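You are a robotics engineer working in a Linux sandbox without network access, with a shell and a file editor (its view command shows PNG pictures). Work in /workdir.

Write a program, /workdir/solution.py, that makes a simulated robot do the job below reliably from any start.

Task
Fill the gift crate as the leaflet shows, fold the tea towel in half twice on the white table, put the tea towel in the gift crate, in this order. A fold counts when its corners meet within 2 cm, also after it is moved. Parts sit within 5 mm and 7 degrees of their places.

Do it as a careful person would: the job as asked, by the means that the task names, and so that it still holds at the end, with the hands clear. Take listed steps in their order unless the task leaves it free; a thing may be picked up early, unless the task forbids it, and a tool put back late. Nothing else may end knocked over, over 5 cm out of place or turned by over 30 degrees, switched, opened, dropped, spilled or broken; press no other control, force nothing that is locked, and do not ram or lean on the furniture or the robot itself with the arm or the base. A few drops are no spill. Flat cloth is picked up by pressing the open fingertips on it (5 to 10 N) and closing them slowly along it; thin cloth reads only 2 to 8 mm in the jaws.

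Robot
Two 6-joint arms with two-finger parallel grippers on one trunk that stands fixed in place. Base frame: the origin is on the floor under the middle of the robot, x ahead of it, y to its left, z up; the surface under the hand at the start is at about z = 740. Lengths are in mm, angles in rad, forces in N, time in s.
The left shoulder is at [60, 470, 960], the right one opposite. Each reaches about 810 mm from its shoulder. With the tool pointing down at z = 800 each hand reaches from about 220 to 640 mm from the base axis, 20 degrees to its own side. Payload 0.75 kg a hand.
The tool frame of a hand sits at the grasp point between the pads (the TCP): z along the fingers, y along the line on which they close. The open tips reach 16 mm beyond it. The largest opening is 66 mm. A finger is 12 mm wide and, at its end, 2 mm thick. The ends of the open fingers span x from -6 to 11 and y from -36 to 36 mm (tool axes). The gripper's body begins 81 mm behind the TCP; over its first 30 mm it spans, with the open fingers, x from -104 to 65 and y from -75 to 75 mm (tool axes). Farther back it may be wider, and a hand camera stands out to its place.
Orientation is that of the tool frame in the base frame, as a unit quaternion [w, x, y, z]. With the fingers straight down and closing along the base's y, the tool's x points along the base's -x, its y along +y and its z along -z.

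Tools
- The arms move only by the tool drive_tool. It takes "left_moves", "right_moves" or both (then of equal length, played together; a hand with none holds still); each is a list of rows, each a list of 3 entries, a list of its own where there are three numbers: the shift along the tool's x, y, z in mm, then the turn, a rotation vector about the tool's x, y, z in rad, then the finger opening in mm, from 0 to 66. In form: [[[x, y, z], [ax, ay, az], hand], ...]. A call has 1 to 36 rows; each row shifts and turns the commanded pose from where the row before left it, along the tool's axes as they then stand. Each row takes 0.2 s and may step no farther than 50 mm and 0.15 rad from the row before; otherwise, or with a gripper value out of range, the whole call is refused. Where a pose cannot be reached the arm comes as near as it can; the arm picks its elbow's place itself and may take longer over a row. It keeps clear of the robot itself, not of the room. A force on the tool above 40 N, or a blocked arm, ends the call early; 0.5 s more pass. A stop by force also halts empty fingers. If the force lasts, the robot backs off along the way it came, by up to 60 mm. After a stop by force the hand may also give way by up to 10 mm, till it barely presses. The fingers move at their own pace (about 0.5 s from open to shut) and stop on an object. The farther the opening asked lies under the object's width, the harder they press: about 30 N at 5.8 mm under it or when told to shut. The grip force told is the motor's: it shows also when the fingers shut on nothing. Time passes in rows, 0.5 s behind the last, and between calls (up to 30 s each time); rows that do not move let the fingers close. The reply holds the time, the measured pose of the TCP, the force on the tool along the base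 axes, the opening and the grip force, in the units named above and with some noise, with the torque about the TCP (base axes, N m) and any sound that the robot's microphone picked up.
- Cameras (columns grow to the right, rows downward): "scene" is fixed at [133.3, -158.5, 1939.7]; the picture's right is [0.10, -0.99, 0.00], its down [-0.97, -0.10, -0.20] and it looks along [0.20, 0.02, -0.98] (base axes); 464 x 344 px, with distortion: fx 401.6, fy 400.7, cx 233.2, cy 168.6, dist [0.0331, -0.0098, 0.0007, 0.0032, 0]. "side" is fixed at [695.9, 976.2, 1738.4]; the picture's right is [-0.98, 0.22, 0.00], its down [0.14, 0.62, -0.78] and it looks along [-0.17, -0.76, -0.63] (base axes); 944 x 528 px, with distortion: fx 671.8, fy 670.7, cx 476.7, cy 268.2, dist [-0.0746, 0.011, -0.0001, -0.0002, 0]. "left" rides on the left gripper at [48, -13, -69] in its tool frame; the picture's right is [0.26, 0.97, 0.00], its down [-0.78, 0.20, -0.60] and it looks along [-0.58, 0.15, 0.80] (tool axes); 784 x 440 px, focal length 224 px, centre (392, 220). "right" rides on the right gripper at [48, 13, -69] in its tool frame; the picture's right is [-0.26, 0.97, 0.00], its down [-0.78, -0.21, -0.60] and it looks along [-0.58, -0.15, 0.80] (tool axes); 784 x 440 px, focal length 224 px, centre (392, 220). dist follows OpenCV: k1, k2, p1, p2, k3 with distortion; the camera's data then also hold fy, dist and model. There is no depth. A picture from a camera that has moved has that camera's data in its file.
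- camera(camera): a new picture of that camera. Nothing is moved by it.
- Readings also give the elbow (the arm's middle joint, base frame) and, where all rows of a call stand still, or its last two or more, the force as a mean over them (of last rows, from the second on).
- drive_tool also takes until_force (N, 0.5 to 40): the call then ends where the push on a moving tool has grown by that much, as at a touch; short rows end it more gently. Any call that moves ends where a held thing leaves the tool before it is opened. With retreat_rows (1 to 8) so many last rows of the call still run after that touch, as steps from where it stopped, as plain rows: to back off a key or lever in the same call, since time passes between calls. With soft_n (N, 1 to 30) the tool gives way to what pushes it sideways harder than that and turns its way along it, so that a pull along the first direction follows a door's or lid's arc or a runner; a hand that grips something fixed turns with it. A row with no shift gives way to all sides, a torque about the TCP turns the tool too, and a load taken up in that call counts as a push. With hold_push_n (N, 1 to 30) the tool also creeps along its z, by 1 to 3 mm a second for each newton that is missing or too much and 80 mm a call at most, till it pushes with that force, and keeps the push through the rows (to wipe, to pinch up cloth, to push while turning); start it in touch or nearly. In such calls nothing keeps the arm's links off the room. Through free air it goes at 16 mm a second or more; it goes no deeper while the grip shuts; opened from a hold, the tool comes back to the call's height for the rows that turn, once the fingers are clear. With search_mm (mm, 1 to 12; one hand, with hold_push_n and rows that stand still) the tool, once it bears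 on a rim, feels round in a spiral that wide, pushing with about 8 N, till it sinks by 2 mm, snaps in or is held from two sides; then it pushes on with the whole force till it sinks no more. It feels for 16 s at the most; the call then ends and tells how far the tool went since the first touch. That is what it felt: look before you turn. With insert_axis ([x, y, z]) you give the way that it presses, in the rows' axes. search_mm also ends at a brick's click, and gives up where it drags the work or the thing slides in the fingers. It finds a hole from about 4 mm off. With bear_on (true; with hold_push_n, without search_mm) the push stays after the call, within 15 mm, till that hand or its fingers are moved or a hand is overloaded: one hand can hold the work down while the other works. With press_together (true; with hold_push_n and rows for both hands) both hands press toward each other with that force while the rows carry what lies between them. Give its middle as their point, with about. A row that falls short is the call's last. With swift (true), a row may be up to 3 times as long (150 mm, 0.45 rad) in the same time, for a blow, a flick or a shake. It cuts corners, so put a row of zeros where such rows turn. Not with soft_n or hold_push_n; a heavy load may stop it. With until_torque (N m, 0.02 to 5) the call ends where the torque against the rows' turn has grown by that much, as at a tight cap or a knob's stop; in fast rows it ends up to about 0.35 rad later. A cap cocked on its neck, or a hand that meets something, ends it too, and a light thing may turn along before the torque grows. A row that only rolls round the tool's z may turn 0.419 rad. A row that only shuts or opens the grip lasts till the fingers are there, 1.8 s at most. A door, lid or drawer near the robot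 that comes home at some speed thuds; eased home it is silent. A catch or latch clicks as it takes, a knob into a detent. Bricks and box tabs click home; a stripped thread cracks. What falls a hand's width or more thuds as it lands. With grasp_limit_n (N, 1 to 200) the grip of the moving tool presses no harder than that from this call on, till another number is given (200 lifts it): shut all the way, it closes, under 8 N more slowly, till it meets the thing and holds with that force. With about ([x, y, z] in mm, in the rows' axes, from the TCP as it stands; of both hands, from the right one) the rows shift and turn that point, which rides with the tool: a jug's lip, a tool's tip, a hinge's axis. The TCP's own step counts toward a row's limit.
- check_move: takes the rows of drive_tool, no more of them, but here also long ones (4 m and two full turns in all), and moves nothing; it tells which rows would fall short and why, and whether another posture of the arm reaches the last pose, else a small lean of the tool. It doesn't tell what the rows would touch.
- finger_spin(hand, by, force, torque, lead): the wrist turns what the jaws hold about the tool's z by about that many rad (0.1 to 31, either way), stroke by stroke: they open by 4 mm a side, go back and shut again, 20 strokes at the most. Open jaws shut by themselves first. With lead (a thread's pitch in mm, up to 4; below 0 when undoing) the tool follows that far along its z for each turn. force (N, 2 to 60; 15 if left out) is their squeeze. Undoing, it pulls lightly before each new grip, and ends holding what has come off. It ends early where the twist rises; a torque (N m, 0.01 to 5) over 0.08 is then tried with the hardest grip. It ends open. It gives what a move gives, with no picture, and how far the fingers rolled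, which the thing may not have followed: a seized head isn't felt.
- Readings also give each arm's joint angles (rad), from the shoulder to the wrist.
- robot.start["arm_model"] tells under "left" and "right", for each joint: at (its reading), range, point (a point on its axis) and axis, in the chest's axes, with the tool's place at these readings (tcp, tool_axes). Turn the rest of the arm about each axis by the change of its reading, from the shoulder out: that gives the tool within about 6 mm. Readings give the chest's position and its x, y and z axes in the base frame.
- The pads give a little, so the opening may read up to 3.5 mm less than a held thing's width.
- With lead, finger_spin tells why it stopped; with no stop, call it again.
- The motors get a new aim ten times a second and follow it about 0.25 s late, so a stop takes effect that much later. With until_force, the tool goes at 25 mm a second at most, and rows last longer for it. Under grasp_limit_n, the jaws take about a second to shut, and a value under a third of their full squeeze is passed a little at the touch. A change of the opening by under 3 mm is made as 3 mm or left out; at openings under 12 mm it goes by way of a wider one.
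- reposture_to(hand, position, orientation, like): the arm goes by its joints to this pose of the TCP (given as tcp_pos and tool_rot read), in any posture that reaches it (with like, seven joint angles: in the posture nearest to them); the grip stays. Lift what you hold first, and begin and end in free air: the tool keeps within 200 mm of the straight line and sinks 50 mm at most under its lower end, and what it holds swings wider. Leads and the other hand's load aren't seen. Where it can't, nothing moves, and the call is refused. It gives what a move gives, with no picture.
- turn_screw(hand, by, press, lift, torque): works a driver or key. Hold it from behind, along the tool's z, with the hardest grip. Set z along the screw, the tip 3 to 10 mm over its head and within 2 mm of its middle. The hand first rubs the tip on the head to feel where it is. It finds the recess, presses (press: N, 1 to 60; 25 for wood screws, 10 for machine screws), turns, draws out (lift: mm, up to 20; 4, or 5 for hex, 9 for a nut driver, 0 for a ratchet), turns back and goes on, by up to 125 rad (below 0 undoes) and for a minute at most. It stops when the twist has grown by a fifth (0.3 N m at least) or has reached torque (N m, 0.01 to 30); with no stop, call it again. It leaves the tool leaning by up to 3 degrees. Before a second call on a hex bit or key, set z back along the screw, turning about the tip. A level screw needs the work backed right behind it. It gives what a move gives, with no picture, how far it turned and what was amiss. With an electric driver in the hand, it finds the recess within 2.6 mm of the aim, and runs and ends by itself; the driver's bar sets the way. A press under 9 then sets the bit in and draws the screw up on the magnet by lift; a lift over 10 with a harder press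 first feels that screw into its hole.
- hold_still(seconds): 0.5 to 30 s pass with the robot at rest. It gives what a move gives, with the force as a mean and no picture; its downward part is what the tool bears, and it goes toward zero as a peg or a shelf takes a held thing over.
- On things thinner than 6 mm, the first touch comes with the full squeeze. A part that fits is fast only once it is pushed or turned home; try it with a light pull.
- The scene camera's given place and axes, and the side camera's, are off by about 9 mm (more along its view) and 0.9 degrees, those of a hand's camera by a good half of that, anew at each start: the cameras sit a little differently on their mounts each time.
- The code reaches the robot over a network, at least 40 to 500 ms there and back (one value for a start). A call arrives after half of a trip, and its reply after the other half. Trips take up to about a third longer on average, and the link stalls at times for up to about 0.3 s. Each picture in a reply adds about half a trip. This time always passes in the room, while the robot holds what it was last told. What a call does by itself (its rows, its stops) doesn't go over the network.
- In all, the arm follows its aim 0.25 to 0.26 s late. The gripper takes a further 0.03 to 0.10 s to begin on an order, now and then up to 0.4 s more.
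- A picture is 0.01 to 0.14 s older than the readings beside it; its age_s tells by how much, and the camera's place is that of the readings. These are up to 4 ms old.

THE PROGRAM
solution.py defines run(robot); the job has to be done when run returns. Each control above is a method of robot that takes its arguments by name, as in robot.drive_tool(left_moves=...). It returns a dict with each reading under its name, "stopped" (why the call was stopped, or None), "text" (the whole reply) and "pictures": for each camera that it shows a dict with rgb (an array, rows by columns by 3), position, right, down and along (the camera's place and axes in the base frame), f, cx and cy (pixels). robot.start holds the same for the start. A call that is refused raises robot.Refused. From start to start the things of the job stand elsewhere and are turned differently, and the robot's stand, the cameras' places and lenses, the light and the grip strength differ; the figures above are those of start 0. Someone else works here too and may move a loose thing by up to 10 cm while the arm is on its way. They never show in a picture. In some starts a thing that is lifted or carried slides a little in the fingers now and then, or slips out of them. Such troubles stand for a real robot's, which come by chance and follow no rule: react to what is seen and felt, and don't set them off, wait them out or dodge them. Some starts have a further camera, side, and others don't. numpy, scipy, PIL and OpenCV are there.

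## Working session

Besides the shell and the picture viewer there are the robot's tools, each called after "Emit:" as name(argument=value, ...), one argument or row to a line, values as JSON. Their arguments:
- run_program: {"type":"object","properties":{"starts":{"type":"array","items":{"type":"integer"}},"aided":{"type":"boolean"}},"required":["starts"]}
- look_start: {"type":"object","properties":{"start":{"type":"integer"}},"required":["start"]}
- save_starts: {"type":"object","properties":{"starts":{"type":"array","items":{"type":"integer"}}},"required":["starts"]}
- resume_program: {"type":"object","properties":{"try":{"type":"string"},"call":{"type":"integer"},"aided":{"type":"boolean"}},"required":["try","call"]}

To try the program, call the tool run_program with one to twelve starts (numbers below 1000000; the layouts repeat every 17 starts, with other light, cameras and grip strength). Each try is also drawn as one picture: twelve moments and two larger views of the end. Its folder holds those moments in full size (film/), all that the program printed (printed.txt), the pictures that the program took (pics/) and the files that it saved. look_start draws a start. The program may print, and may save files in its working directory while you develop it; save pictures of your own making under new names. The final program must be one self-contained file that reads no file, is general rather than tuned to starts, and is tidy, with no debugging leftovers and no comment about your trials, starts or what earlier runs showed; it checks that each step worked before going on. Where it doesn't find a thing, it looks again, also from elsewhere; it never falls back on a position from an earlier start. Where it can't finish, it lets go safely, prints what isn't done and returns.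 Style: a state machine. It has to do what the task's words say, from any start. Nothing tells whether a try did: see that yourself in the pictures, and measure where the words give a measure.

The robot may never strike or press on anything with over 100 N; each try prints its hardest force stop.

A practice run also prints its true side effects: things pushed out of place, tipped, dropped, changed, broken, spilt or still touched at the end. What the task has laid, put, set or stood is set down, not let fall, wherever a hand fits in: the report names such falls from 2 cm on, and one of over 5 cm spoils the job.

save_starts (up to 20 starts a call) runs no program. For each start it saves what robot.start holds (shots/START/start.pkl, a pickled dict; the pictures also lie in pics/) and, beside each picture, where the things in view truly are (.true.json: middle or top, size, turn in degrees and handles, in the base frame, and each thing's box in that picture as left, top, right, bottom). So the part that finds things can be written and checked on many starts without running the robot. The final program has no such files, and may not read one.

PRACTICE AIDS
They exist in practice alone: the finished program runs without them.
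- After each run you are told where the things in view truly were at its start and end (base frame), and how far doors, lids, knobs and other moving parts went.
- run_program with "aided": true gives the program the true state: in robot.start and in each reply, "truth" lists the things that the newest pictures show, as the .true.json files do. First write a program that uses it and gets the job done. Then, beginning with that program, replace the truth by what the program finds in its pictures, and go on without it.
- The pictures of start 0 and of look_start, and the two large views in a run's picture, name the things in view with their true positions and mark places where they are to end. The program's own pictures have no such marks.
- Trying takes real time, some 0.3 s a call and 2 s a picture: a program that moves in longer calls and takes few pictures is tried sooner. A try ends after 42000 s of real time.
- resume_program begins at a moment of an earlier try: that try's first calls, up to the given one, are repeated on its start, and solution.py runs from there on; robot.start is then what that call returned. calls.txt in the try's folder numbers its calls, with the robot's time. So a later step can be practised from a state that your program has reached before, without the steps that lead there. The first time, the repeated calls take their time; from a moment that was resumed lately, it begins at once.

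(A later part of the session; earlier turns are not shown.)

```bash
cd /workdir && cat exp/full.py exp/dev.py tmp/fake.py && cat tmp/vf.py
```

```text
import os
K = int((os.getcwd().split('start') + ['0'])[1] or 0)
LEAD[0] = 5.0 * (K % 2)
_give_up = Job.give_up
def run(robot):
    def go():
        job = Job(robot)
        def give_up(reason):
            dbg('GIVE UP', reason)
            p = job.packer.part
            if p is None or job.state is State.SURVEY: return _give_up(job, reason)
            with contextlib.suppress(Trouble):
                if p.arm: job.packer.put_away(p)
            p.arm, p.packed, job.state = None, True, State.NEXT_PART; job.run()
        job.give_up = give_up
        job.run()
    guarded(go)

NAMES = {'red jar': 'rhubarb sauce jar', 'purple jar': 'chia jam jar', 'yellow jar': 'maple syrup jar', 'green jar': 'chutney jar', 'divider': 'crate divider', 'spoon': 'jam spoon', 'dipper': 'syrup dipper'}
def g6(g): return np.r_[g[:3], g[3:] / DEG].round(1)
def gs(g): return '%s/%d/w%d' % (apply(g.tool, TIP).round(), round(math.acos(-g.tool[2, 2]) / DEG), g.width)
def err(part, T):
    t = LOG.truth.get(NAMES.get(part.name))
    if not t: return '--'
    return np.r_[apply(T, part.model.high * UP / 2) - t['centre'], wrap(heading(T[:3, 0]) / DEG - t['yaw'], 180) * (part.turns is TWOFOLD), math.acos(min(1, T[2, 2])) / DEG, t['tilt']].round(1)
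def seat_err(part):
    t, c = LOG.truth.get(NAMES.get(part.name)), LOG.truth.get('gift crate')
    if not t: return '--'
    C = level(at_height(c['centre'], 740), c['yaw'] * DEG)
    return np.r_[apply(inv(C @ part.home), t['centre']) - part.model.high * UP / 2, wrap(t['yaw'] - c['yaw'], 180), t['tilt']].round(1)
def rel_err(b, part, T):
    t, c = LOG.truth.get(NAMES.get(part.name)), LOG.truth.get('gift crate')
    if not t: return '--'
    return (apply(inv(b.crate) @ T, part.model.high * UP / 2) - apply(inv(level(at_height(c['centre'], 740), c['yaw'] * DEG)), t['centre'])).round(1)
def own(): return np.array(LOG.truth['tea towel']['own_corners'])
def gaps(): C = own(); return [int(norm(C[i] - C[j])) for i, j in ((0, 3), (1, 2), (0, 1), (2, 3), (0, 2), (1, 3))]
def checkpoint(job):
    "save what is needed to resume"
    b = job.bench
    dbg('==', job.state.name)
    d = dict(state=job.state.name, err=[o.error for o in (b.scene, b.left, b.right)], seat=[a.seat for a in b.arms],
             arm=[(a.command, a.opening, a.aim, a.trim, a.play) for a in b.arms], crate=b.crate if CRATE in b.marks else None,
             fix=list(b.fixtures.values()), crate_place=job.crate_place, heap=b.heap[0][0].parts[0] if b.heap else None, edges=b.edges,
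             parts=[dict(p.__dict__, model=None, grips=None, turns=None, arm=p.arm and p.arm.side, grip=p.grip and p.grips.index(p.grip)) for p in b.parts],
             part=job.packer.part and job.packer.part.name,
             folder={k: [tuple(c) for c in v] if k == 'corners' and v else v for k, v in job.folder.__dict__.items() if k not in ('bench', 'left', 'right', 'yaws', 'pinches') and not callable(v)}, pinches={a.side: tuple(y) for a, y in job.folder.pinches.items()}, yaws={a.side: y for a, y in job.folder.yaws.items()})
    with contextlib.suppress(Exception): _pk.dumps(d); _cps[LOG.n] = d; _pk.dump(_cps, open('cp.pkl', 'wb'))
_cps = {}
def restore(robot, run, n):
    d = _pk.load(open('/workdir/runs/%s/cp.pkl' % run, 'rb'))[n]
    now = robot.start
    first = _pk.load(open('/workdir/shots/0/start.pkl', 'rb'))
    robot.start = first; job = Job(robot); b = job.bench; robot.start = dict(now, pictures=now.get('pictures') or {})
    b.survey = Survey()
    for o, e, s in zip((b.scene, b.left, b.right), d['err'], (SCENE_SPREAD, ARM_SPREAD, ARM_SPREAD)):
        o.error = e; b.survey.register(o, s); b.survey.add([o], lambda x, e=e, s=s: (x - e) / s * 30)
    for a, s, c in zip(b.arms, d['seat'], d['arm']):
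        a.read(now if 'left_tcp_pos' in now else robot.hold_still(seconds=0.5)); a.seat = s; a.command, a.opening, a.aim, a.trim, a.play = c
    b.marks[CRATE] = m = b.survey.landmark(d['crate']); b.survey.add([m], lambda e: e / vec(.5, .5, .003))
    b.fixtures = dict(zip((HOLDER, LEAFLET, BLOCK), d['fix'] + [d['parts'][-1]['pose']])); b.heap = [] if d["heap"] is None else [(Solid(d["heap"]), pose())]; b.edges = d['edges']
    for p, q in zip(b.parts, d['parts']):
        p.__dict__.update({k: v for k, v in q.items() if k in ('pose', 'last', 'in_hand', 'packed', 'home')})
        p.arm = q['arm'] and getattr(b, q['arm']); p.grip = None if q['grip'] is None else p.grips[min(q['grip'], len(p.grips) - 1)]
        if p.name == d['part']: job.packer.part = p
    job.folder.__dict__.update(d['folder']); job.folder.yaws = {getattr(b, k): v for k, v in d['yaws'].items()}
    job.folder.corners = [Corner(*c) for c in d['folder'].get('corners') or []]
    job.folder.pinches = {getattr(b, k): Pinch(*v) for k, v in d.get('pinches', {}).items()}
    for (k, (T, w)), p in zip(sorted(d.get('grips', {}).items()), FLAT_PINCHES):
        job.folder.pinches[getattr(b, k)] = p._replace(point=vec(1, 1, 0) * (6 + w / 2) - p.away * w / 2, opening=w)
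    job.state = State[d['state']]; job.crate_place = d.get('crate_place')
    return job
def guarded(f):
    try: f()
    except Exception as e:
        import traceback; dbg(traceback.format_exc()); print(repr(e)[:200])
def auto_restore(robot):
    import glob
    now = robot.start
    for fn in sorted(glob.glob('/workdir/runs/0[2-9]*/cp.pkl')):
        try: cps = _pk.load(open(fn, 'rb'))
        except Exception: continue
        f = open(fn.replace('cp.pkl', 'log.pkl'), 'rb'); last = hit = None
        while True:
            try: n, name, kw, r, t = _pk.load(f)
            except Exception: break
            last = r if 'left_tcp_pos' in r else last
            if n in cps and abs(last['time_s'] - now.get('time_s', last['time_s'])) < 4:
                if 'left_tcp_pos' not in now: now = robot.start = robot.hold_still(seconds=0.5)
                if all(norm(np.subtract(last[k], now[k])) < 1.2 for k in ('left_tcp_pos', 'right_tcp_pos')):
                    hit = n
        if hit is not None: dbg('restored', fn, hit); job = restore(robot, fn.split('/')[-2], hit); job.bench.look(); return job
FILM = 0
def film(f, paths):
    "play a pinch in pieces, with pictures"
    if FILM and len(paths[0].rows) > 9:
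        for k in (-5, -2):
            heads = []
            for p in paths: h = copy.copy(p); h.rows, p.rows = p.rows[:k], p.rows[k:]; heads.append(h)
            f.play(*heads); [f.bench.look(p.arm) for p in paths]; dbg('   film', *[(p.arm.width, tips(p.arm).round(1), round(p.arm.force[2])) for p in paths], *own())
def side_view():
    with contextlib.suppress(Exception): LOG.camera(camera='side')
def more(*a): pass
def portrait(f, four, crate=False):
    "close pictures of the stacked corners"
    b = f.bench
    if not hasattr(LOG, 'n'): return
    C = own(); middle = at_height(np.mean(LOG.truth['tea towel']['corners'], 0), 745)
    todo = list(zip(b.arms, f.corners))[:2 - four]
    if crate: todo = [(b.right, Corner(at_height(C.mean(0), 750), unit(at_height(middle - C.mean(0), 0))))]
    with contextlib.suppress(Trouble):
        for arm, c in todo:
            for point, h in ((middle, 270), (c.tip + 55 * c.inward, 230), (c.tip + 45 * c.inward, 165))[arm is b.right and not crate:3 - crate]:
                b.go(arm, overhead(arm, point, h), OPEN); b.look(arm); dbg('  portrait', 'crate' if crate else 'F2' if four else 'F1', arm.side, h, c.tip.round(), c.inward)
            b.move(b.aside(arm))
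ORDER = [None]
def stack():
    "F1: top minus bottom corner at (left, right); later: L2, L3, L4 minus L1, and the largest gap"
    C = own()
    if len(C) < 4: return ''
    D = np.linalg.norm(C[:, None] - C[None], axis=-1)
    if ORDER[0] is None: return gaps()
    l1, l2, l3, l4 = ORDER[0]; r = lambda v: tuple(int(round(x)) for x in v)
    if D[l1, l4] > 100: return 'left %s right %s' % (r(C[l2] - C[l1]), r(C[l3] - C[l4]))
    return 'L2 %s L3 %s L4 %s max %d' % (r(C[l2] - C[l1]), r(C[l3] - C[l1]), r(C[l4] - C[l1]), D.max())
def note(self, frame, *words, cams=None):
    b = self.bench
    [b.look(a) for a in cams or b.arms]
    C = apply(inv(frame), own() + (3, -2, 0))
    dbg(*words, [a.width for a in b.arms], *[tuple(int(x) for x in c.round()) for c in (C[list(ORDER[0])] if ORDER[0] and len(C) == 4 else C)], stack())
_first_fold = Folder.first_fold
def first_fold(self):
    C = own()
    if len(C) == 4:
        o = np.argsort(C[:, 2]); low, high = sorted(o[:2], key=lambda i: -C[i, 1]), sorted(o[2:], key=lambda i: -C[i, 1])
        ORDER[0] = low[0], high[0], high[1], low[1]; dbg('F1 order', *ORDER[0])
    return _first_fold(self)
Folder.first_fold = first_fold
"dry run of the whole job against a kinematic stand-in (no pictures): tests planning and code paths"
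exec(open('exp/v2.py').read()); exec(open('exp/dev.py').read())
import time,traceback,sys,os
LAY=pickle.load(open('tmp/lay.pkl','rb'));LF=pickle.load(open('tmp/leaf.pkl','rb'))
LF[1]=dict(centre=(779,146,873),yaw=-90);LF[10]=dict(centre=(737,65,873),yaw=-87)
V='-v' in sys.argv
def dbg(*a):
    if a[0]=='TROUBLE': print('   ',[(x.name,x.lineno) for x in traceback.extract_tb(a[2].__traceback__)][1:4])
    if V or a[0] in (os.environ.get('SHOW','').split(',')) or a[0] in ('TROUBLE','trail','site','set aside','slide','block to','unreachable','HIT','  scoop'): print('  ',*a)
def checkpoint(j): dbg('==',j.state.name)
gaps=seat_err=stack=lambda *a:0
class F: pass
class RB:
    Refused=type("R",(Exception,),{})
    truth={}
    def camera(s,camera): pass
import os
if os.environ.get('EXP'): exec(open(os.environ['EXP']).read())
def go(s):
    global LOG,own
    LOG=r=RB();r.start,th=load(0);job=Job(r);b=job.bench;l=LAY[s];th=load(s)[1];r.truth={'tea towel':0};r.rows=0
    def run(*paths,**o):
        n=max((len(p.rows) for p in paths),default=0);r.rows+=n+4;worst=99
        for i in range(n):
            for p in paths:
                if not p.rows: continue
                a=p.arm;old=a.command;a.command,a.opening,a.aim,a.trim,a.play=p.rows[min(i,len(p.rows)-1)];a.joints=a.aim;a.reading=a.links(a.aim)[2]
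                g=gap(old,a.command);assert norm(g[:3])<150 and norm(g[3:])<.45,g
                a.width=max(a.opening,r.w.get(a,8 if job.state.name in('MAKE_ROOM','RETURN_CRATE') else 2))
                c=clearance(hand(round(a.width)),a.pose,b.things(job.packer.part)+[(hand(round(b.other(a).width)),b.other(a).pose),(ROOM,pose(-12*UP))],5)
                worst=min(worst,c)
                if c<0 and V: print('     hit',a.side,i,n,round(c),a.pose[:3,3].round(),[k for k,o in enumerate(b.things(job.packer.part)+[(hand(round(b.other(a).width)),b.other(a).pose)]) if clearance(hand(round(a.width)),a.pose,[o],5)<0])
        if worst<-3.5: dbg('HIT',job.state.name,round(worst),job.packer.part and job.packer.part.name)
    r.w={};b.run=run
    def look(arm=None,alone=False):
        v=F();v.arm=arm;v.hidden=0;v.cover=lambda *a:0;return v
    b.look=look;b.check_load=b.look_at_crate=b.follow_crate=lambda *a:None
    ci=job.packer.close_in
    def close_in(arm,part,grip,*a): r.w[arm]=grip.width;return ci(arm,part,grip,*a)
    job.packer.close_in=close_in;job.packer.sight=lambda arm,part,belief,m:belief
    pd=job.packer.put_down
    def put_down(*a): pd(*a);r.w={}
    job.packer.put_down=put_down
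    def cp(*a): r.w={};return True
    job.packer.seated=cp;job.packer.sighting=lambda *a:(0,0)
    b.marks[CRATE]=b.survey.landmark(l['C']);t=LF[s];b.fixtures={HOLDER:l['H'],LEAFLET:level(at_height(t['centre'],740),(t['yaw']+90)*DEG)@pose((-96,0,0)),BLOCK:l['B']}
    t=th['white table_top']['top'];b.edges=(t[0]-310,t[1]+445);c=np.array(th['tea towel']['corners']);c[:,2]=740;b.heap=[(Solid(np.vstack([c,(c+c.mean(0))/2+55*UP])),pose())]
    for p in b.parts: p.pose=l['B']@IN_BLOCK if p.name=='divider' else l['H']@IN_HOLDER[p.name] if p.name in IN_HOLDER else l[p.name]
    f=job.folder
    def patch(v):
        n=job.state.name;S=f.site
        if n=='LIFT_TOWEL': return np.vstack([c,c*.9+.1*c.mean(0)])
        if n=='TAKE_EDGE': return np.array([S+(5,35,0),S+(5,140,0)])
        if n=='SECOND_FOLD' and f.yaws: X=tips(b.left)[0]+215;return np.array([(X,S[1],740),(X,S[1]+100,740)])
        if n=='SPREAD': return np.array([S+(5,0,0),S+(5,100,0)])
        if n=='STOW': return np.array([k.tip+75*EX for k in f.corners])
        return np.array([k.tip+d*EX for k in f.corners for d in (0,210 if n=='FIRST_FOLD' else 150)])
    f.patch=patch;b.towel_points=lambda v,area=None,*a,**k:np.zeros((1,3)) if area is None else np.tile(np.r_[np.mean(area,0),745],(400,1))
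    def own(): return np.zeros((1,3))
    b.on_towel=lambda v,p:(p[...,0]>1e9) if p.shape[0]<20 else (np.indices(p.shape[:2])[0]>43)&(np.indices(p.shape[:2])[1]<25)
    f.corner_in=lambda v,e,r=0:(e,True)
    f.lowest_in=lambda a,g:((a.pose@a.seat)[:3,3],tips(b.other(a))+(30,-20,-(380+10*(s%8))))
    job.state=State.NEXT_PART
    if '-t' in sys.argv:
        for p in b.parts: p.packed=True
    if '-l' in sys.argv:
        rng=np.random.default_rng(s);np0=job.packer.next_part;job.make_room=lambda:State.DONE
        def nxt():
            st=np0();p=job.packer.part
            while p is not None:
                T=level((rng.uniform(290,620),rng.uniform(-450,-0) if 'jar' in p.name else rng.uniform(-300,330),740),rng.uniform(0,6.28))@p.model.lying
                if at_floor(b.free_space(b.things(p)+b.heap),apply(T,p.model.points)).min()>3: p.pose=T;print('  >',p.name,apply(T,p.model.high*UP/2)[:2].round(),round(heading(T[:3,2])/DEG),round(time.time()-t0));break
            return st
        job.packer.next_part=nxt
        def resc(): p=job.packer.part;p.arm=None;p.packed=True;r.w={};job.mishaps.clear();[setattr(a,'width',66) for a in b.arms];return State.NEXT_PART
        job.packer.rescue_part=resc
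    b.park();t0=time.time()
    try: job.run()
    except Exception: print(traceback.format_exc(limit=-3))
    print(s,job.state.name,'sim',r.rows//5,'cpu',round(time.time()-t0),flush=True)
for s in [int(a) for a in sys.argv[1:] if a[0]!='-'] or range(17): go(s)
exec(open('exp/v2.py').read())
P=pickle.load(open('tmp/por.pkl','rb'))
def mkview(p):
    v=View(p['pic'],p['T']);v.hidden=np.unpackbits(p['hidden'])[:v.hidden.size].reshape(v.hidden.shape)*255;return v
def checks(stripes,size):
    return cv2.GaussianBlur(np.add.outer(*[((np.arange(size)+.5-s)%36<18).astype(np.float32) for s in stripes]),(0,0),1)
def match(view,corner,stripes,z,reach,size=44):
    red=1-np.exp(view.shades[...,1]-view.shades[...,0]);opts=[];tpl=checks(stripes,size)
    for turn in np.linspace(-.24,.24,13):
        frame=level(at_height(corner.tip,z),heading(corner.inward)-math.pi/4+turn)
        pic=np.nan_to_num(view.read(red,apply(frame,floor_plan((.5-reach,)*2,(reach+size,)*2,1,0))),nan=.35)
        s=cv2.matchTemplate(pic,tpl,cv2.TM_CCOEFF_NORMED);i=np.unravel_index(s.argmax(),s.shape)
        opts.append((1-s.max(),frame@pose((i[0]-reach,i[1]-reach,0)),turn))
    return cheapest(opts)
def layers(p):
    "true corners bottom..top at this portrait"
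    o,C=p['order'],p['C']+(3,-2,0)
    if o is None: return None,None
    idx=o if p['kind']!='F1' else o[:2] if p['side']=='left' else [o[3],o[2]]
    return idx,C[idx]
```

```bash
cd /workdir && grep -hE '^(def |class |    def |[A-Z_]+[A-Z_, ]* = )' src/a_geom.py src/b_view.py src/c_arm.py src/e_models.py src/f_plan.py | cut -c1-150; sed -n 1,25p src/a_geom.py; cat tmp/vf4.py tmp/vf5.py
```

```text
DEG = math.pi / 180
EX, EY, UP = np.eye(3)
TOOL_DOWN = np.diag([-1.0, 1.0, -1.0])
def vec(*v):
def norm(v):
def unit(v):
def wrap(angle, period=2 * math.pi):
def ramp(x, zero, one):
def heading(v):
def toward(angle):
def at_height(p, z):
def rot(v):
def rotvec(R):
def pose(p=(0, 0, 0), R=np.eye(3)):
def level(p, yaw=0.0):
def twist(x):
def inv(T):
def apply(T, points):
def shifted(T, d):
def nudged(T, x):
def gap(A, B):
def downward(yaw, lean=0.0, lean_to=None):
def tool_yaw(T):
def box(lo, hi):
def cylinder(radius, low, high, sides=16):
def ellipsoid(radii, height):
def pieces(a, b, length):
class Solid:
    def __init__(self, *parts):
    def silhouette(self, index, eye):
    def distance(self, points, far):
def clearance(solid, T, others, far=30.0):
TABLE = 740.0
HUES = {"red": (2, 13, 0.7), "purple": (66, 18, 0.5), "yellow": (-83, 11, 0.6), "green": (-148, 25, 0.4),
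def camera_pose(picture):
def sample(image, pixels, outside=0):
class View:
    def __init__(self, picture, T=None, tints=None):
    def eye(self):
    def project(self, points):
    def rays(self, pixels):
    def on_plane(self, pixels, point, normal=UP):
    def on_level(self, pixels, z):
    def shows(self, points):
    def cover(self, parts, margin=0):
    def shades(self):
    def likeness(self, colour, where=...):
    def read(self, image, points):
def floor_plan(low, high, cell, z):
def behind_boxes(eye, points, boxes):
def arc(centre, radius, count, first=0.0, last=2 * math.pi):
ANY = vec(0, 0, 0)
LIGHTER = vec(0.4, 0.4, 0.2)
DARKER = -LIGHTER
WARMER = vec(1.2, 0.3, -1.5)
class EdgeFit:
    def __init__(self, view, edges, tones, spread, contrast=0.03):
    def measure(self, scale):
    def search(self, scale):
    def refine(self):
OPEN = 66.0
TIP = vec(3, 0, 16)  # middle of the fingertips in the tool frame
PADS = pose(TIP - 6 * UP)  # where the pads bear on a rigid thing
FLANGE = np.array([[0.0, 0, 1], [0, 1, 0], [-1, 0, 0]])
FINGER_EDGES = [((-2.1, 0.33, 14.7), (-23.6, 6.3, -44.7)), ((7.0, 0.1, 17.95), (-0.2, 0.0, 17.7)),
FINGER_PARTS = [
PALM_PARTS = [box((-32, -75, -111), (24, 75, -81)),
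PALM = np.vstack(PALM_PARTS)
ARM_SPREAD = np.r_[vec(0.8, 0.7, 0.7, 2.5, 1.8, 2.5) * DEG, 7, 7, 7, vec(0.15, 0.15) * DEG,
FRICTION = vec(2.4, 4.0, 6.6, 3.0, 4.0, 1.8) / 1000
STRETCH_FRICTION = vec(0, 9.7, 0, 0, 0, 0) / 1000
STRETCH_SAG = vec(0, 17, 11, 0, 0, 0) / 1000
class Arm:
    def __init__(self, side, start):
    def rest(self):
    def read(self, reply):
    def links(self, q):
    def solve(self, T):
    def foot(self, error):
    def deviation(self, q, error):
    def joints_for(self, T):
    def pose_at(self, q):
    def strain(self, T):
    def between(self, A, B, step, eased=False):
    def pose(self):
    def goal(self):
    def camera(self):
    def parts(self):
def fingers(shapes, width):
def hand(opening):
class Path:
    def __init__(self, arm):
    def add(self, T):
    def correct(self, gain=1.0, height=True):
    def open(self, opening):
    def wait(self, rows):
    def line(self, T, step=40.0, rows=None):
    def glide(self, T, point, rows):
    def by(self, d, step=40.0):
    def swing(self, T, step=100.0):
DRIFT = np.r_[0.7, 0.7, 0.7, vec(0.2, 0.2, 0.2) * DEG]  # how far two views of a still thing may disagree
class Belief:
    def __init__(self, T, shift, turn, pivot=None):
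class Model(Solid):
    def __init__(self, colour, parts, tones, members=None):
    def alike(self, A, B):
    def outline(self, view, T):
    def fit(self, view, guess, shift, turn, pivot=None):
    def refit(self, view, belief, crate=None):
    def filled(self, view, T):
def sweep(view, image, probes, low, high, yaws, count, cell=4.0):
    def around(point):
def rectangle(lo, hi, z):
class Crate(Model):
    def __init__(self):
    def lines(self, lines, length, tone):
    def outline(self, view, T):
BROWNER = 0.6 * DARKER + 0.6 * WARMER
LID_TONES = {"red": vec(0.9, -0.9, -0.2), "purple": vec(-0.2, -0.9, 0.9),
SHAFT = cylinder(3.5, 0, 75, 12)
CRATE = Crate()
JARS = {colour: Model(colour, [cylinder(21.5, 44, 57, 32), cylinder(22.5, 0, 44)], [tone, None])
DIVIDER = Model("wood", [box((-124, -3, 0), (124, 3, 42))], [BROWNER])
BLOCK = Model("wood", [box((-45, -22, 0), (45, 22, 18))], [BROWNER])
SPOON = Model(None, [SHAFT, ellipsoid((10.2, 2, 16.2), 88)], [DARKER, ANY])
DIPPER = Model("cream", [SHAFT, cylinder(9.5, 75, 97)], [ANY] * 2)
HOLDER = Model("wood", [box((-45, -18, 0), (45, 18, 12))] + [cylinder(9, 12, 40) + x * EX for x in (-28, 28)],
def printed(*corners):
LEAFLET = Model("wood", [[(x, y, z) for x, z in ((-2, 0), (134, 268), (195, 0)) for y in (-212, 212)],
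def joined(*members):
IN_BLOCK, IN_HOLDER = pose(6 * UP), {"spoon": pose((-28, 0, 12)), "dipper": pose((28, 0, 12))}
DIVIDER_IN_BLOCK = joined((BLOCK, pose()), (DIVIDER, IN_BLOCK))
FULL_HOLDER = joined((HOLDER, pose()), (SPOON, IN_HOLDER["spoon"]), (DIPPER, IN_HOLDER["dipper"]))
DIPPER_IN_HOLDER = joined((HOLDER, pose()), (DIPPER, IN_HOLDER["dipper"]))
def best_fit(view, model, guesses, shift, turn, least=0.5):
def brownness(view):
def find_crate(view, low, high):
def find_jar(jar, view, low, high):
def find_divider(view, low, high, model=DIVIDER_IN_BLOCK):
def find_lying(model, view, low, high):
def find_leaflet(view, low, high):
def find_holder(view, low, high, model=FULL_HOLDER):
ROUND = [level((0, 0, 0), k * math.pi / 12) for k in range(24)]
QUARTERS, TWOFOLD = ROUND[::6], ROUND[::12]
class Grip:
    def __init__(self, point, yaw, lean, width, cost=0.0, final=True, depth=6.0):
    def fits(self, width):
def lying_grips(model, points, yaws, width, depth):
class Part:
    def __init__(self, name, model, home, entry, turns, grips, wobble=0.012):
def leaflet_parts():
ROOM = Solid(box((100, -1100, 600), (900, 600, TABLE)), box((-200, -800, 600), (160, 800, 852)),
STAND = Solid(box((-200, -800, 600), (165, 800, 865)))
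MEETINGS = [vec(400, 0, 880), vec(360, -50, 880), vec(360, 50, 880)]
def backed(T, distance):
def reachable(arm, T, d):
def cheapest(options):
def access(arm, part, T, grip, opening, obstacles, heap=()):
def accesses(arm, part, T, obstacles, heap, placing):
def meeting(part, giver, held, taker, grip):
def handover(part, giver, picks, taker, placings):
def route(arm, T, opening, load, obstacles):
    def room(tool):
    def raised(tool, z):
def side_look(arm, tool, obstacles):
    def cost(T):
def overhead(arm, point, height):
def gaze(arm, point, distance, yaw=0.0, lean=0.25):
import collections
import contextlib
import copy
import enum
import functools
import itertools
import math
import re

import cv2
import numpy as np
from scipy import ndimage
from scipy.interpolate import CubicHermiteSpline
from scipy.optimize import least_squares
from scipy.spatial import ConvexHull
from scipy.spatial.transform import Rotation

cv2.setNumThreads(1)

# --------------------------------------------------------------------------
# Geometry. Poses are 4x4 matrices, lengths mm, angles rad.
# --------------------------------------------------------------------------

DEG = math.pi / 180
EX, EY, UP = np.eye(3)
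exec(open('tmp/vf.py').read())
TY={2:(24,12),3:(6,12),0:(6,30),1:(24,30)};E=[]
f=Folder.__new__(Folder)
def sil(v,c,z,reach=40):
    red=(v.shades@vec(1,-1.8,.8)>.11)&(v.shades[...,0]>-1.9)&(v.hidden==0)
    labels,count=ndimage.label(red,np.ones((3,3)));sizes=np.r_[0,np.bincount(labels.ravel())[1:]]
    m=(ndimage.binary_fill_holes((sizes>max(150,sizes.max()/6))[labels])>v.hidden).astype(np.uint8)
    plan=floor_plan(*near(pose(c.tip),reach+12),1,z);pts=plan[sample(255*m,v.project(plan))>127]
    return corner_of(pts,-c.inward)
def zone(v,T,st,size):
    pic=np.nan_to_num(v.read(v.shades[...,0]-v.shades[...,1],apply(T,floor_plan((.5,.5),(size,size),1,0))))
    return 1-cv2.matchTemplate(pic,checks(st,size),cv2.TM_CCOEFF_NORMED)[0,0]
if __name__=='__main__':
  for p in P:
    if p['kind']!='F1' or p['h']!=int(sys.argv[1]) or p['order'] is None: continue
    txt=open('runs/%s/dbg.txt'%p['run']).read();txt=txt[:txt.index('[%d '%p['n'])];txt=txt[txt.rindex('F1 order'):]
    k=list(re.finditer(r'\[(\d+) \d+s\]   corner %s (\w+) \['%p['side'],txt))
    if not k: continue
    hv=calviews(p['run'],final=False,only=[int(k[-1][1])])[int(k[-1][1])]
    idx,C=layers(p);v=mkview(p);s=1 if p['side']=='left' else -1
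    c=Corner(p['tip'],p['inward']);db,B,_=match(hv,c,TY[idx[0]][::s],742,16)
    F=level(B[:3,3],heading(c.inward)-math.pi/4);c=Corner(at_height(B[:3,3],740),c.inward)
    d,T,turn=match(v,c,TY[idx[1]][::s],746,18);R=F[:3,:3]
    est=((T[:3,3]-B[:3,3])@R)[:2][::s];tr=((C[1]-C[0])@R)[:2][::s];S=sil(v,c,744);so=((S.tip-c.tip)@R)[:2][::s]
    E.append((norm(C[1]-C[0]),p['run'][1:3]+p['run'][-3:],p['n'],p['side'][0],db,d,zone(v,T,TY[idx[1]][::s],24),est,tr,C[1,2]-C[0,2],so,S.blunt,turn,((p['tip']-B[:3,3])@R)[:2][::s]))
  pickle.dump(E,open('tmp/E.pkl','wb'))
  for e in sorted(E,key=lambda e:e[0]):
    if e[0]>9.5 or norm(e[7])>11 or e[5]>.22 or e[4]>.25 or e[6]>.35: print(round(e[0]),*e[1:4],'d %.2f %.2f %.2f'%e[4:7],'est',e[7].round(),'true',e[8].round(),round(e[9]),'sil',e[10].round(),round(e[11]),'turn',round(e[12]/DEG))
  for s in 'lr':
    D=np.array([np.r_[e[7]-e[8],e[13]] for e in E if e[3]==s and e[0]<15 and norm(e[7]-e[8])<15]);print(s,len(D),np.median(D,0),D.std(0))
__name__='x';exec(open('tmp/vf4.py').read())
kind,h=sys.argv[1],int(sys.argv[2]);E=[]
for p in P:
    if p['kind']!=kind or p['h']!=h or p['order'] is None: continue
    idx,C=layers(p);v=mkview(p);c=Corner(p['tip'],p['inward']);z=752 if kind=='F2' else 758
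    S=sil(v,c,z-4);S=S._replace(inward=c.inward if kind=='F2' else S.inward)
    F=level(c.tip if kind=='F2' else S.tip,heading(S.inward)-math.pi/4);L=lambda q:apply(inv(F),q)[...,:2].round().astype(int)
    d,T,turn=match(v,Corner(S.tip+10*S.inward,S.inward),TY[idx[3]],z,18)
    E.append((np.linalg.norm(C[:,None]-C,axis=-1).max(),p['run'][1:3]+p['run'][-3:],'d%.2f'%d,'est',L(T[:3,3]),'sil',L(S.tip),round(S.blunt),'true',*[(*L(q).tolist(),round(q[2]-740)) for q in C],round(turn/DEG)))
for e in sorted(E,key=lambda e:e[0]): print(round(e[0]),*e[1:])
```

```bash
cd /workdir && sed -n '/^class Path/,/^def route/p' src/c_arm.py | head -90; sed -n '/^def gaze/,/^def /p;/^def overhead/,/^def /p' src/*.py | head -50; cat exp/logger.py
```

```text
class Path:
    """Rows for one arm, given as true poses. Each joint is led by as much as its friction holds it back."""

    def __init__(self, arm):
        self.arm, self.rows = arm, []
        self.end, self.opening = arm.goal, arm.opening
        self.trim, self.play, self.wanted = arm.trim, arm.play, arm.aim + arm.trim

    def add(self, T):
        arm = self.arm
        aim = arm.joints_for(T)
        self.play = np.clip(self.play + (aim + self.trim - self.wanted) / 0.0008, -1, 1)
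        self.end, self.wanted = T, aim + self.trim
        stretch = norm((T[:3, 3] - 100 * T[:3, 2] - arm.shoulder)[:2]) / 500
        lead = self.play * (FRICTION + stretch * STRETCH_FRICTION) - stretch * STRETCH_SAG
        self.rows.append((arm.links(self.wanted + lead)[2], self.opening, aim, self.trim, self.play))
        return self

    def correct(self, gain=1.0, height=True):
        """Make up for what the arm stands off its goal; with height false, only sideways."""
        arm = self.arm
        goal = arm.goal if height else pose(at_height(arm.goal[:3, 3], arm.pose[2, 3]), arm.goal[:3, :3])
        self.trim = np.clip(self.trim + gain * (arm.joints_for(goal) - arm.joints_for(arm.pose)), -0.05, 0.05)
        return self

    def open(self, opening):
        """Set the opening for the rows that follow."""
        self.opening = float(np.clip(opening, 0, OPEN))
        return self

    def wait(self, rows):
        for _ in range(rows):
            self.add(self.end)
        return self

    def line(self, T, step=40.0, rows=None):
        """Straight to T, at most `step` mm a row. A correction fades on the way."""
        first, way = self.end, gap(self.end, T)
        rows = rows or math.ceil(max(norm(way[:3]) / step, norm(way[3:]) / min(0.13, step / 150), 1))
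        for i in range(rows):
            self.trim = self.trim * (1 - 0.8 * ramp(norm(way[:3]), 70, 130)) ** (1 / rows)
            self.add(nudged(first, way * (i + 1) / rows))
        return self

    def glide(self, T, point, rows):
        """To T with a point of the tool going straight, and the joints turning about evenly."""
        q0, q1, begin, end = *map(self.arm.joints_for, (self.end, T)), apply(self.end, point), apply(T, point)
        for s in np.arange(1, rows + 1) / rows:
            turned = self.arm.pose_at(q0 + (q1 - q0) * s)
            self.trim = self.trim * (1 - 0.8 * ramp(norm(end - begin), 70, 130)) ** (1 / rows)
            self.add(shifted(turned, begin + (end - begin) * s - apply(turned, point)))
        return self

    def by(self, d, step=40.0):
        return self.line(shifted(self.end, d), step)

    def swing(self, T, step=100.0):
        """To T with all joints turning evenly."""
        track, trim = self.arm.between(self.end, T, step, eased=True), self.trim
        for i, place in enumerate(track, 1):
            self.trim = trim * (1 - i / len(track))
            self.add(place)
        return self
def overhead(arm, point, height):
    """A pose from which the hand's camera looks straight down on a point, with the fingers out of the way."""
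    options, way = [], heading(point - arm.shoulder)
    for yaw, lean in itertools.product(np.arange(-6, 7) * 0.4, np.arange(-0.3, 0.8, 0.1)):
        R = downward(way + yaw, lean, way)
        T = pose(point + height * UP - R @ arm.camera[:3, 3], R)
        options.append((arm.strain(T) + 30 * (R[2, 0] - 0.24) ** 2 + 3 * R[2, 1] ** 2, T))
    cost, T = cheapest(options)
    return T if cost < 9 else gaze(arm, point, height)


def gaze(arm, point, distance, yaw=0.0, lean=0.25):
def gaze(arm, point, distance, yaw=0.0, lean=0.25):
    """A pose from which the hand's camera sees a point past the fingers; yaw counts from the arm's own way."""
    options, way = [], heading(point - arm.shoulder)
    for more_lean, less_yaw in itertools.product((0, 0.15, -0.15, 0.3, 0.45, 0.6, 0.75), (1, 0.5, 0)):
        R = downward(way + yaw * less_yaw, lean + more_lean)
        T = pose(point - R @ (vec(48, 0, -69) + distance * unit((-0.2, 0, 1))), R)
        options.append((arm.strain(T) + 3 * abs(more_lean) + 2 * (1 - less_yaw) + 9 * ramp(T[2, 3], 880, 840), T))
    cost, T = cheapest(options)
    return T if cost < 9 or distance > 700 else gaze(arm, point, distance + 60, yaw, lean)


# --------------------------------------------------------------------------
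# The bench: what stands where, and moving and looking among it
# --------------------------------------------------------------------------

WORK_AREA, CELL = ((190, -680), (810, 520)), 3.0
FLOOR = floor_plan(*WORK_AREA, CELL, TABLE)


def near(T, reach):

import pickle as _pk, time as _time
np.set_printoptions(precision=2, suppress=True, linewidth=200)
class _Log:
    def __init__(s, robot):
        s._r = robot; s.start = robot.start; s.Refused = robot.Refused; s.n = 0
        s.f = open('log.pkl', 'wb'); s.t0 = _time.time(); s.truth = {}; s.now = 0
        import os; os.makedirs('im', exist_ok=True)
        s._put('start', {}, robot.start)
    def _put(s, name, kw, r):
        d = dict(r); d['pictures'] = {}
        s.now = r.get('time_s', s.now)
        for t in r.get('truth') or []: s.truth[t['name'] + ('_top' if 'top' in t else '')] = t
        for c, p in (r.get('pictures') or {}).items():
            fn = 'im/%03d_%s.png' % (s.n, c); cv2.imwrite(fn, np.ascontiguousarray(p['rgb'][..., ::-1]))
            d['pictures'][c] = dict(p, rgb=fn)
        _pk.dump((s.n, name, kw, d, _time.time() - s.t0), s.f); s.f.flush()
    def __getattr__(s, name):
        def call(**kw):
            r = getattr(s._r, name)(**kw); s.n += 1; s._put(name, kw, r); return r
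        return call
_run = run
def run(robot):
    global LOG
    LOG = _Log(robot); print('began', _time.strftime('%H:%M:%S'))
    try: _run(LOG)
    finally: print('ended', _time.strftime('%H:%M:%S'), 'real', round(_time.time() - LOG.t0), 'cpu', round(_time.process_time()), 'sim', LOG.now)
_dbg = None
def dbg(*a):
    global _dbg
    if _dbg is None: _dbg = open('dbg.txt', 'w')
    print('[%d %.0fs]' % (LOG.n, LOG.now), *[round(float(x), 2) if isinstance(x, (float, np.floating)) else x for x in a], file=_dbg, flush=True)
_views = []
_look = Rig.look
def _look2(self, arm=None, alone=False):
    v = _look(self, arm, alone); v.n = LOG.n
    _views.append((LOG.n, v.placed, v.owner, v.T.copy(), np.packbits(v.hidden > 0), None if arm is None else arm.pose)); return v
Rig.look = _look2
_run2 = run
def run(robot):
    try: _run2(robot)
    finally: _pk.dump({n: (pl(o.error), T, h, P) for n, pl, o, T, h, P in _views}, open('views.pkl', 'wb'))
```

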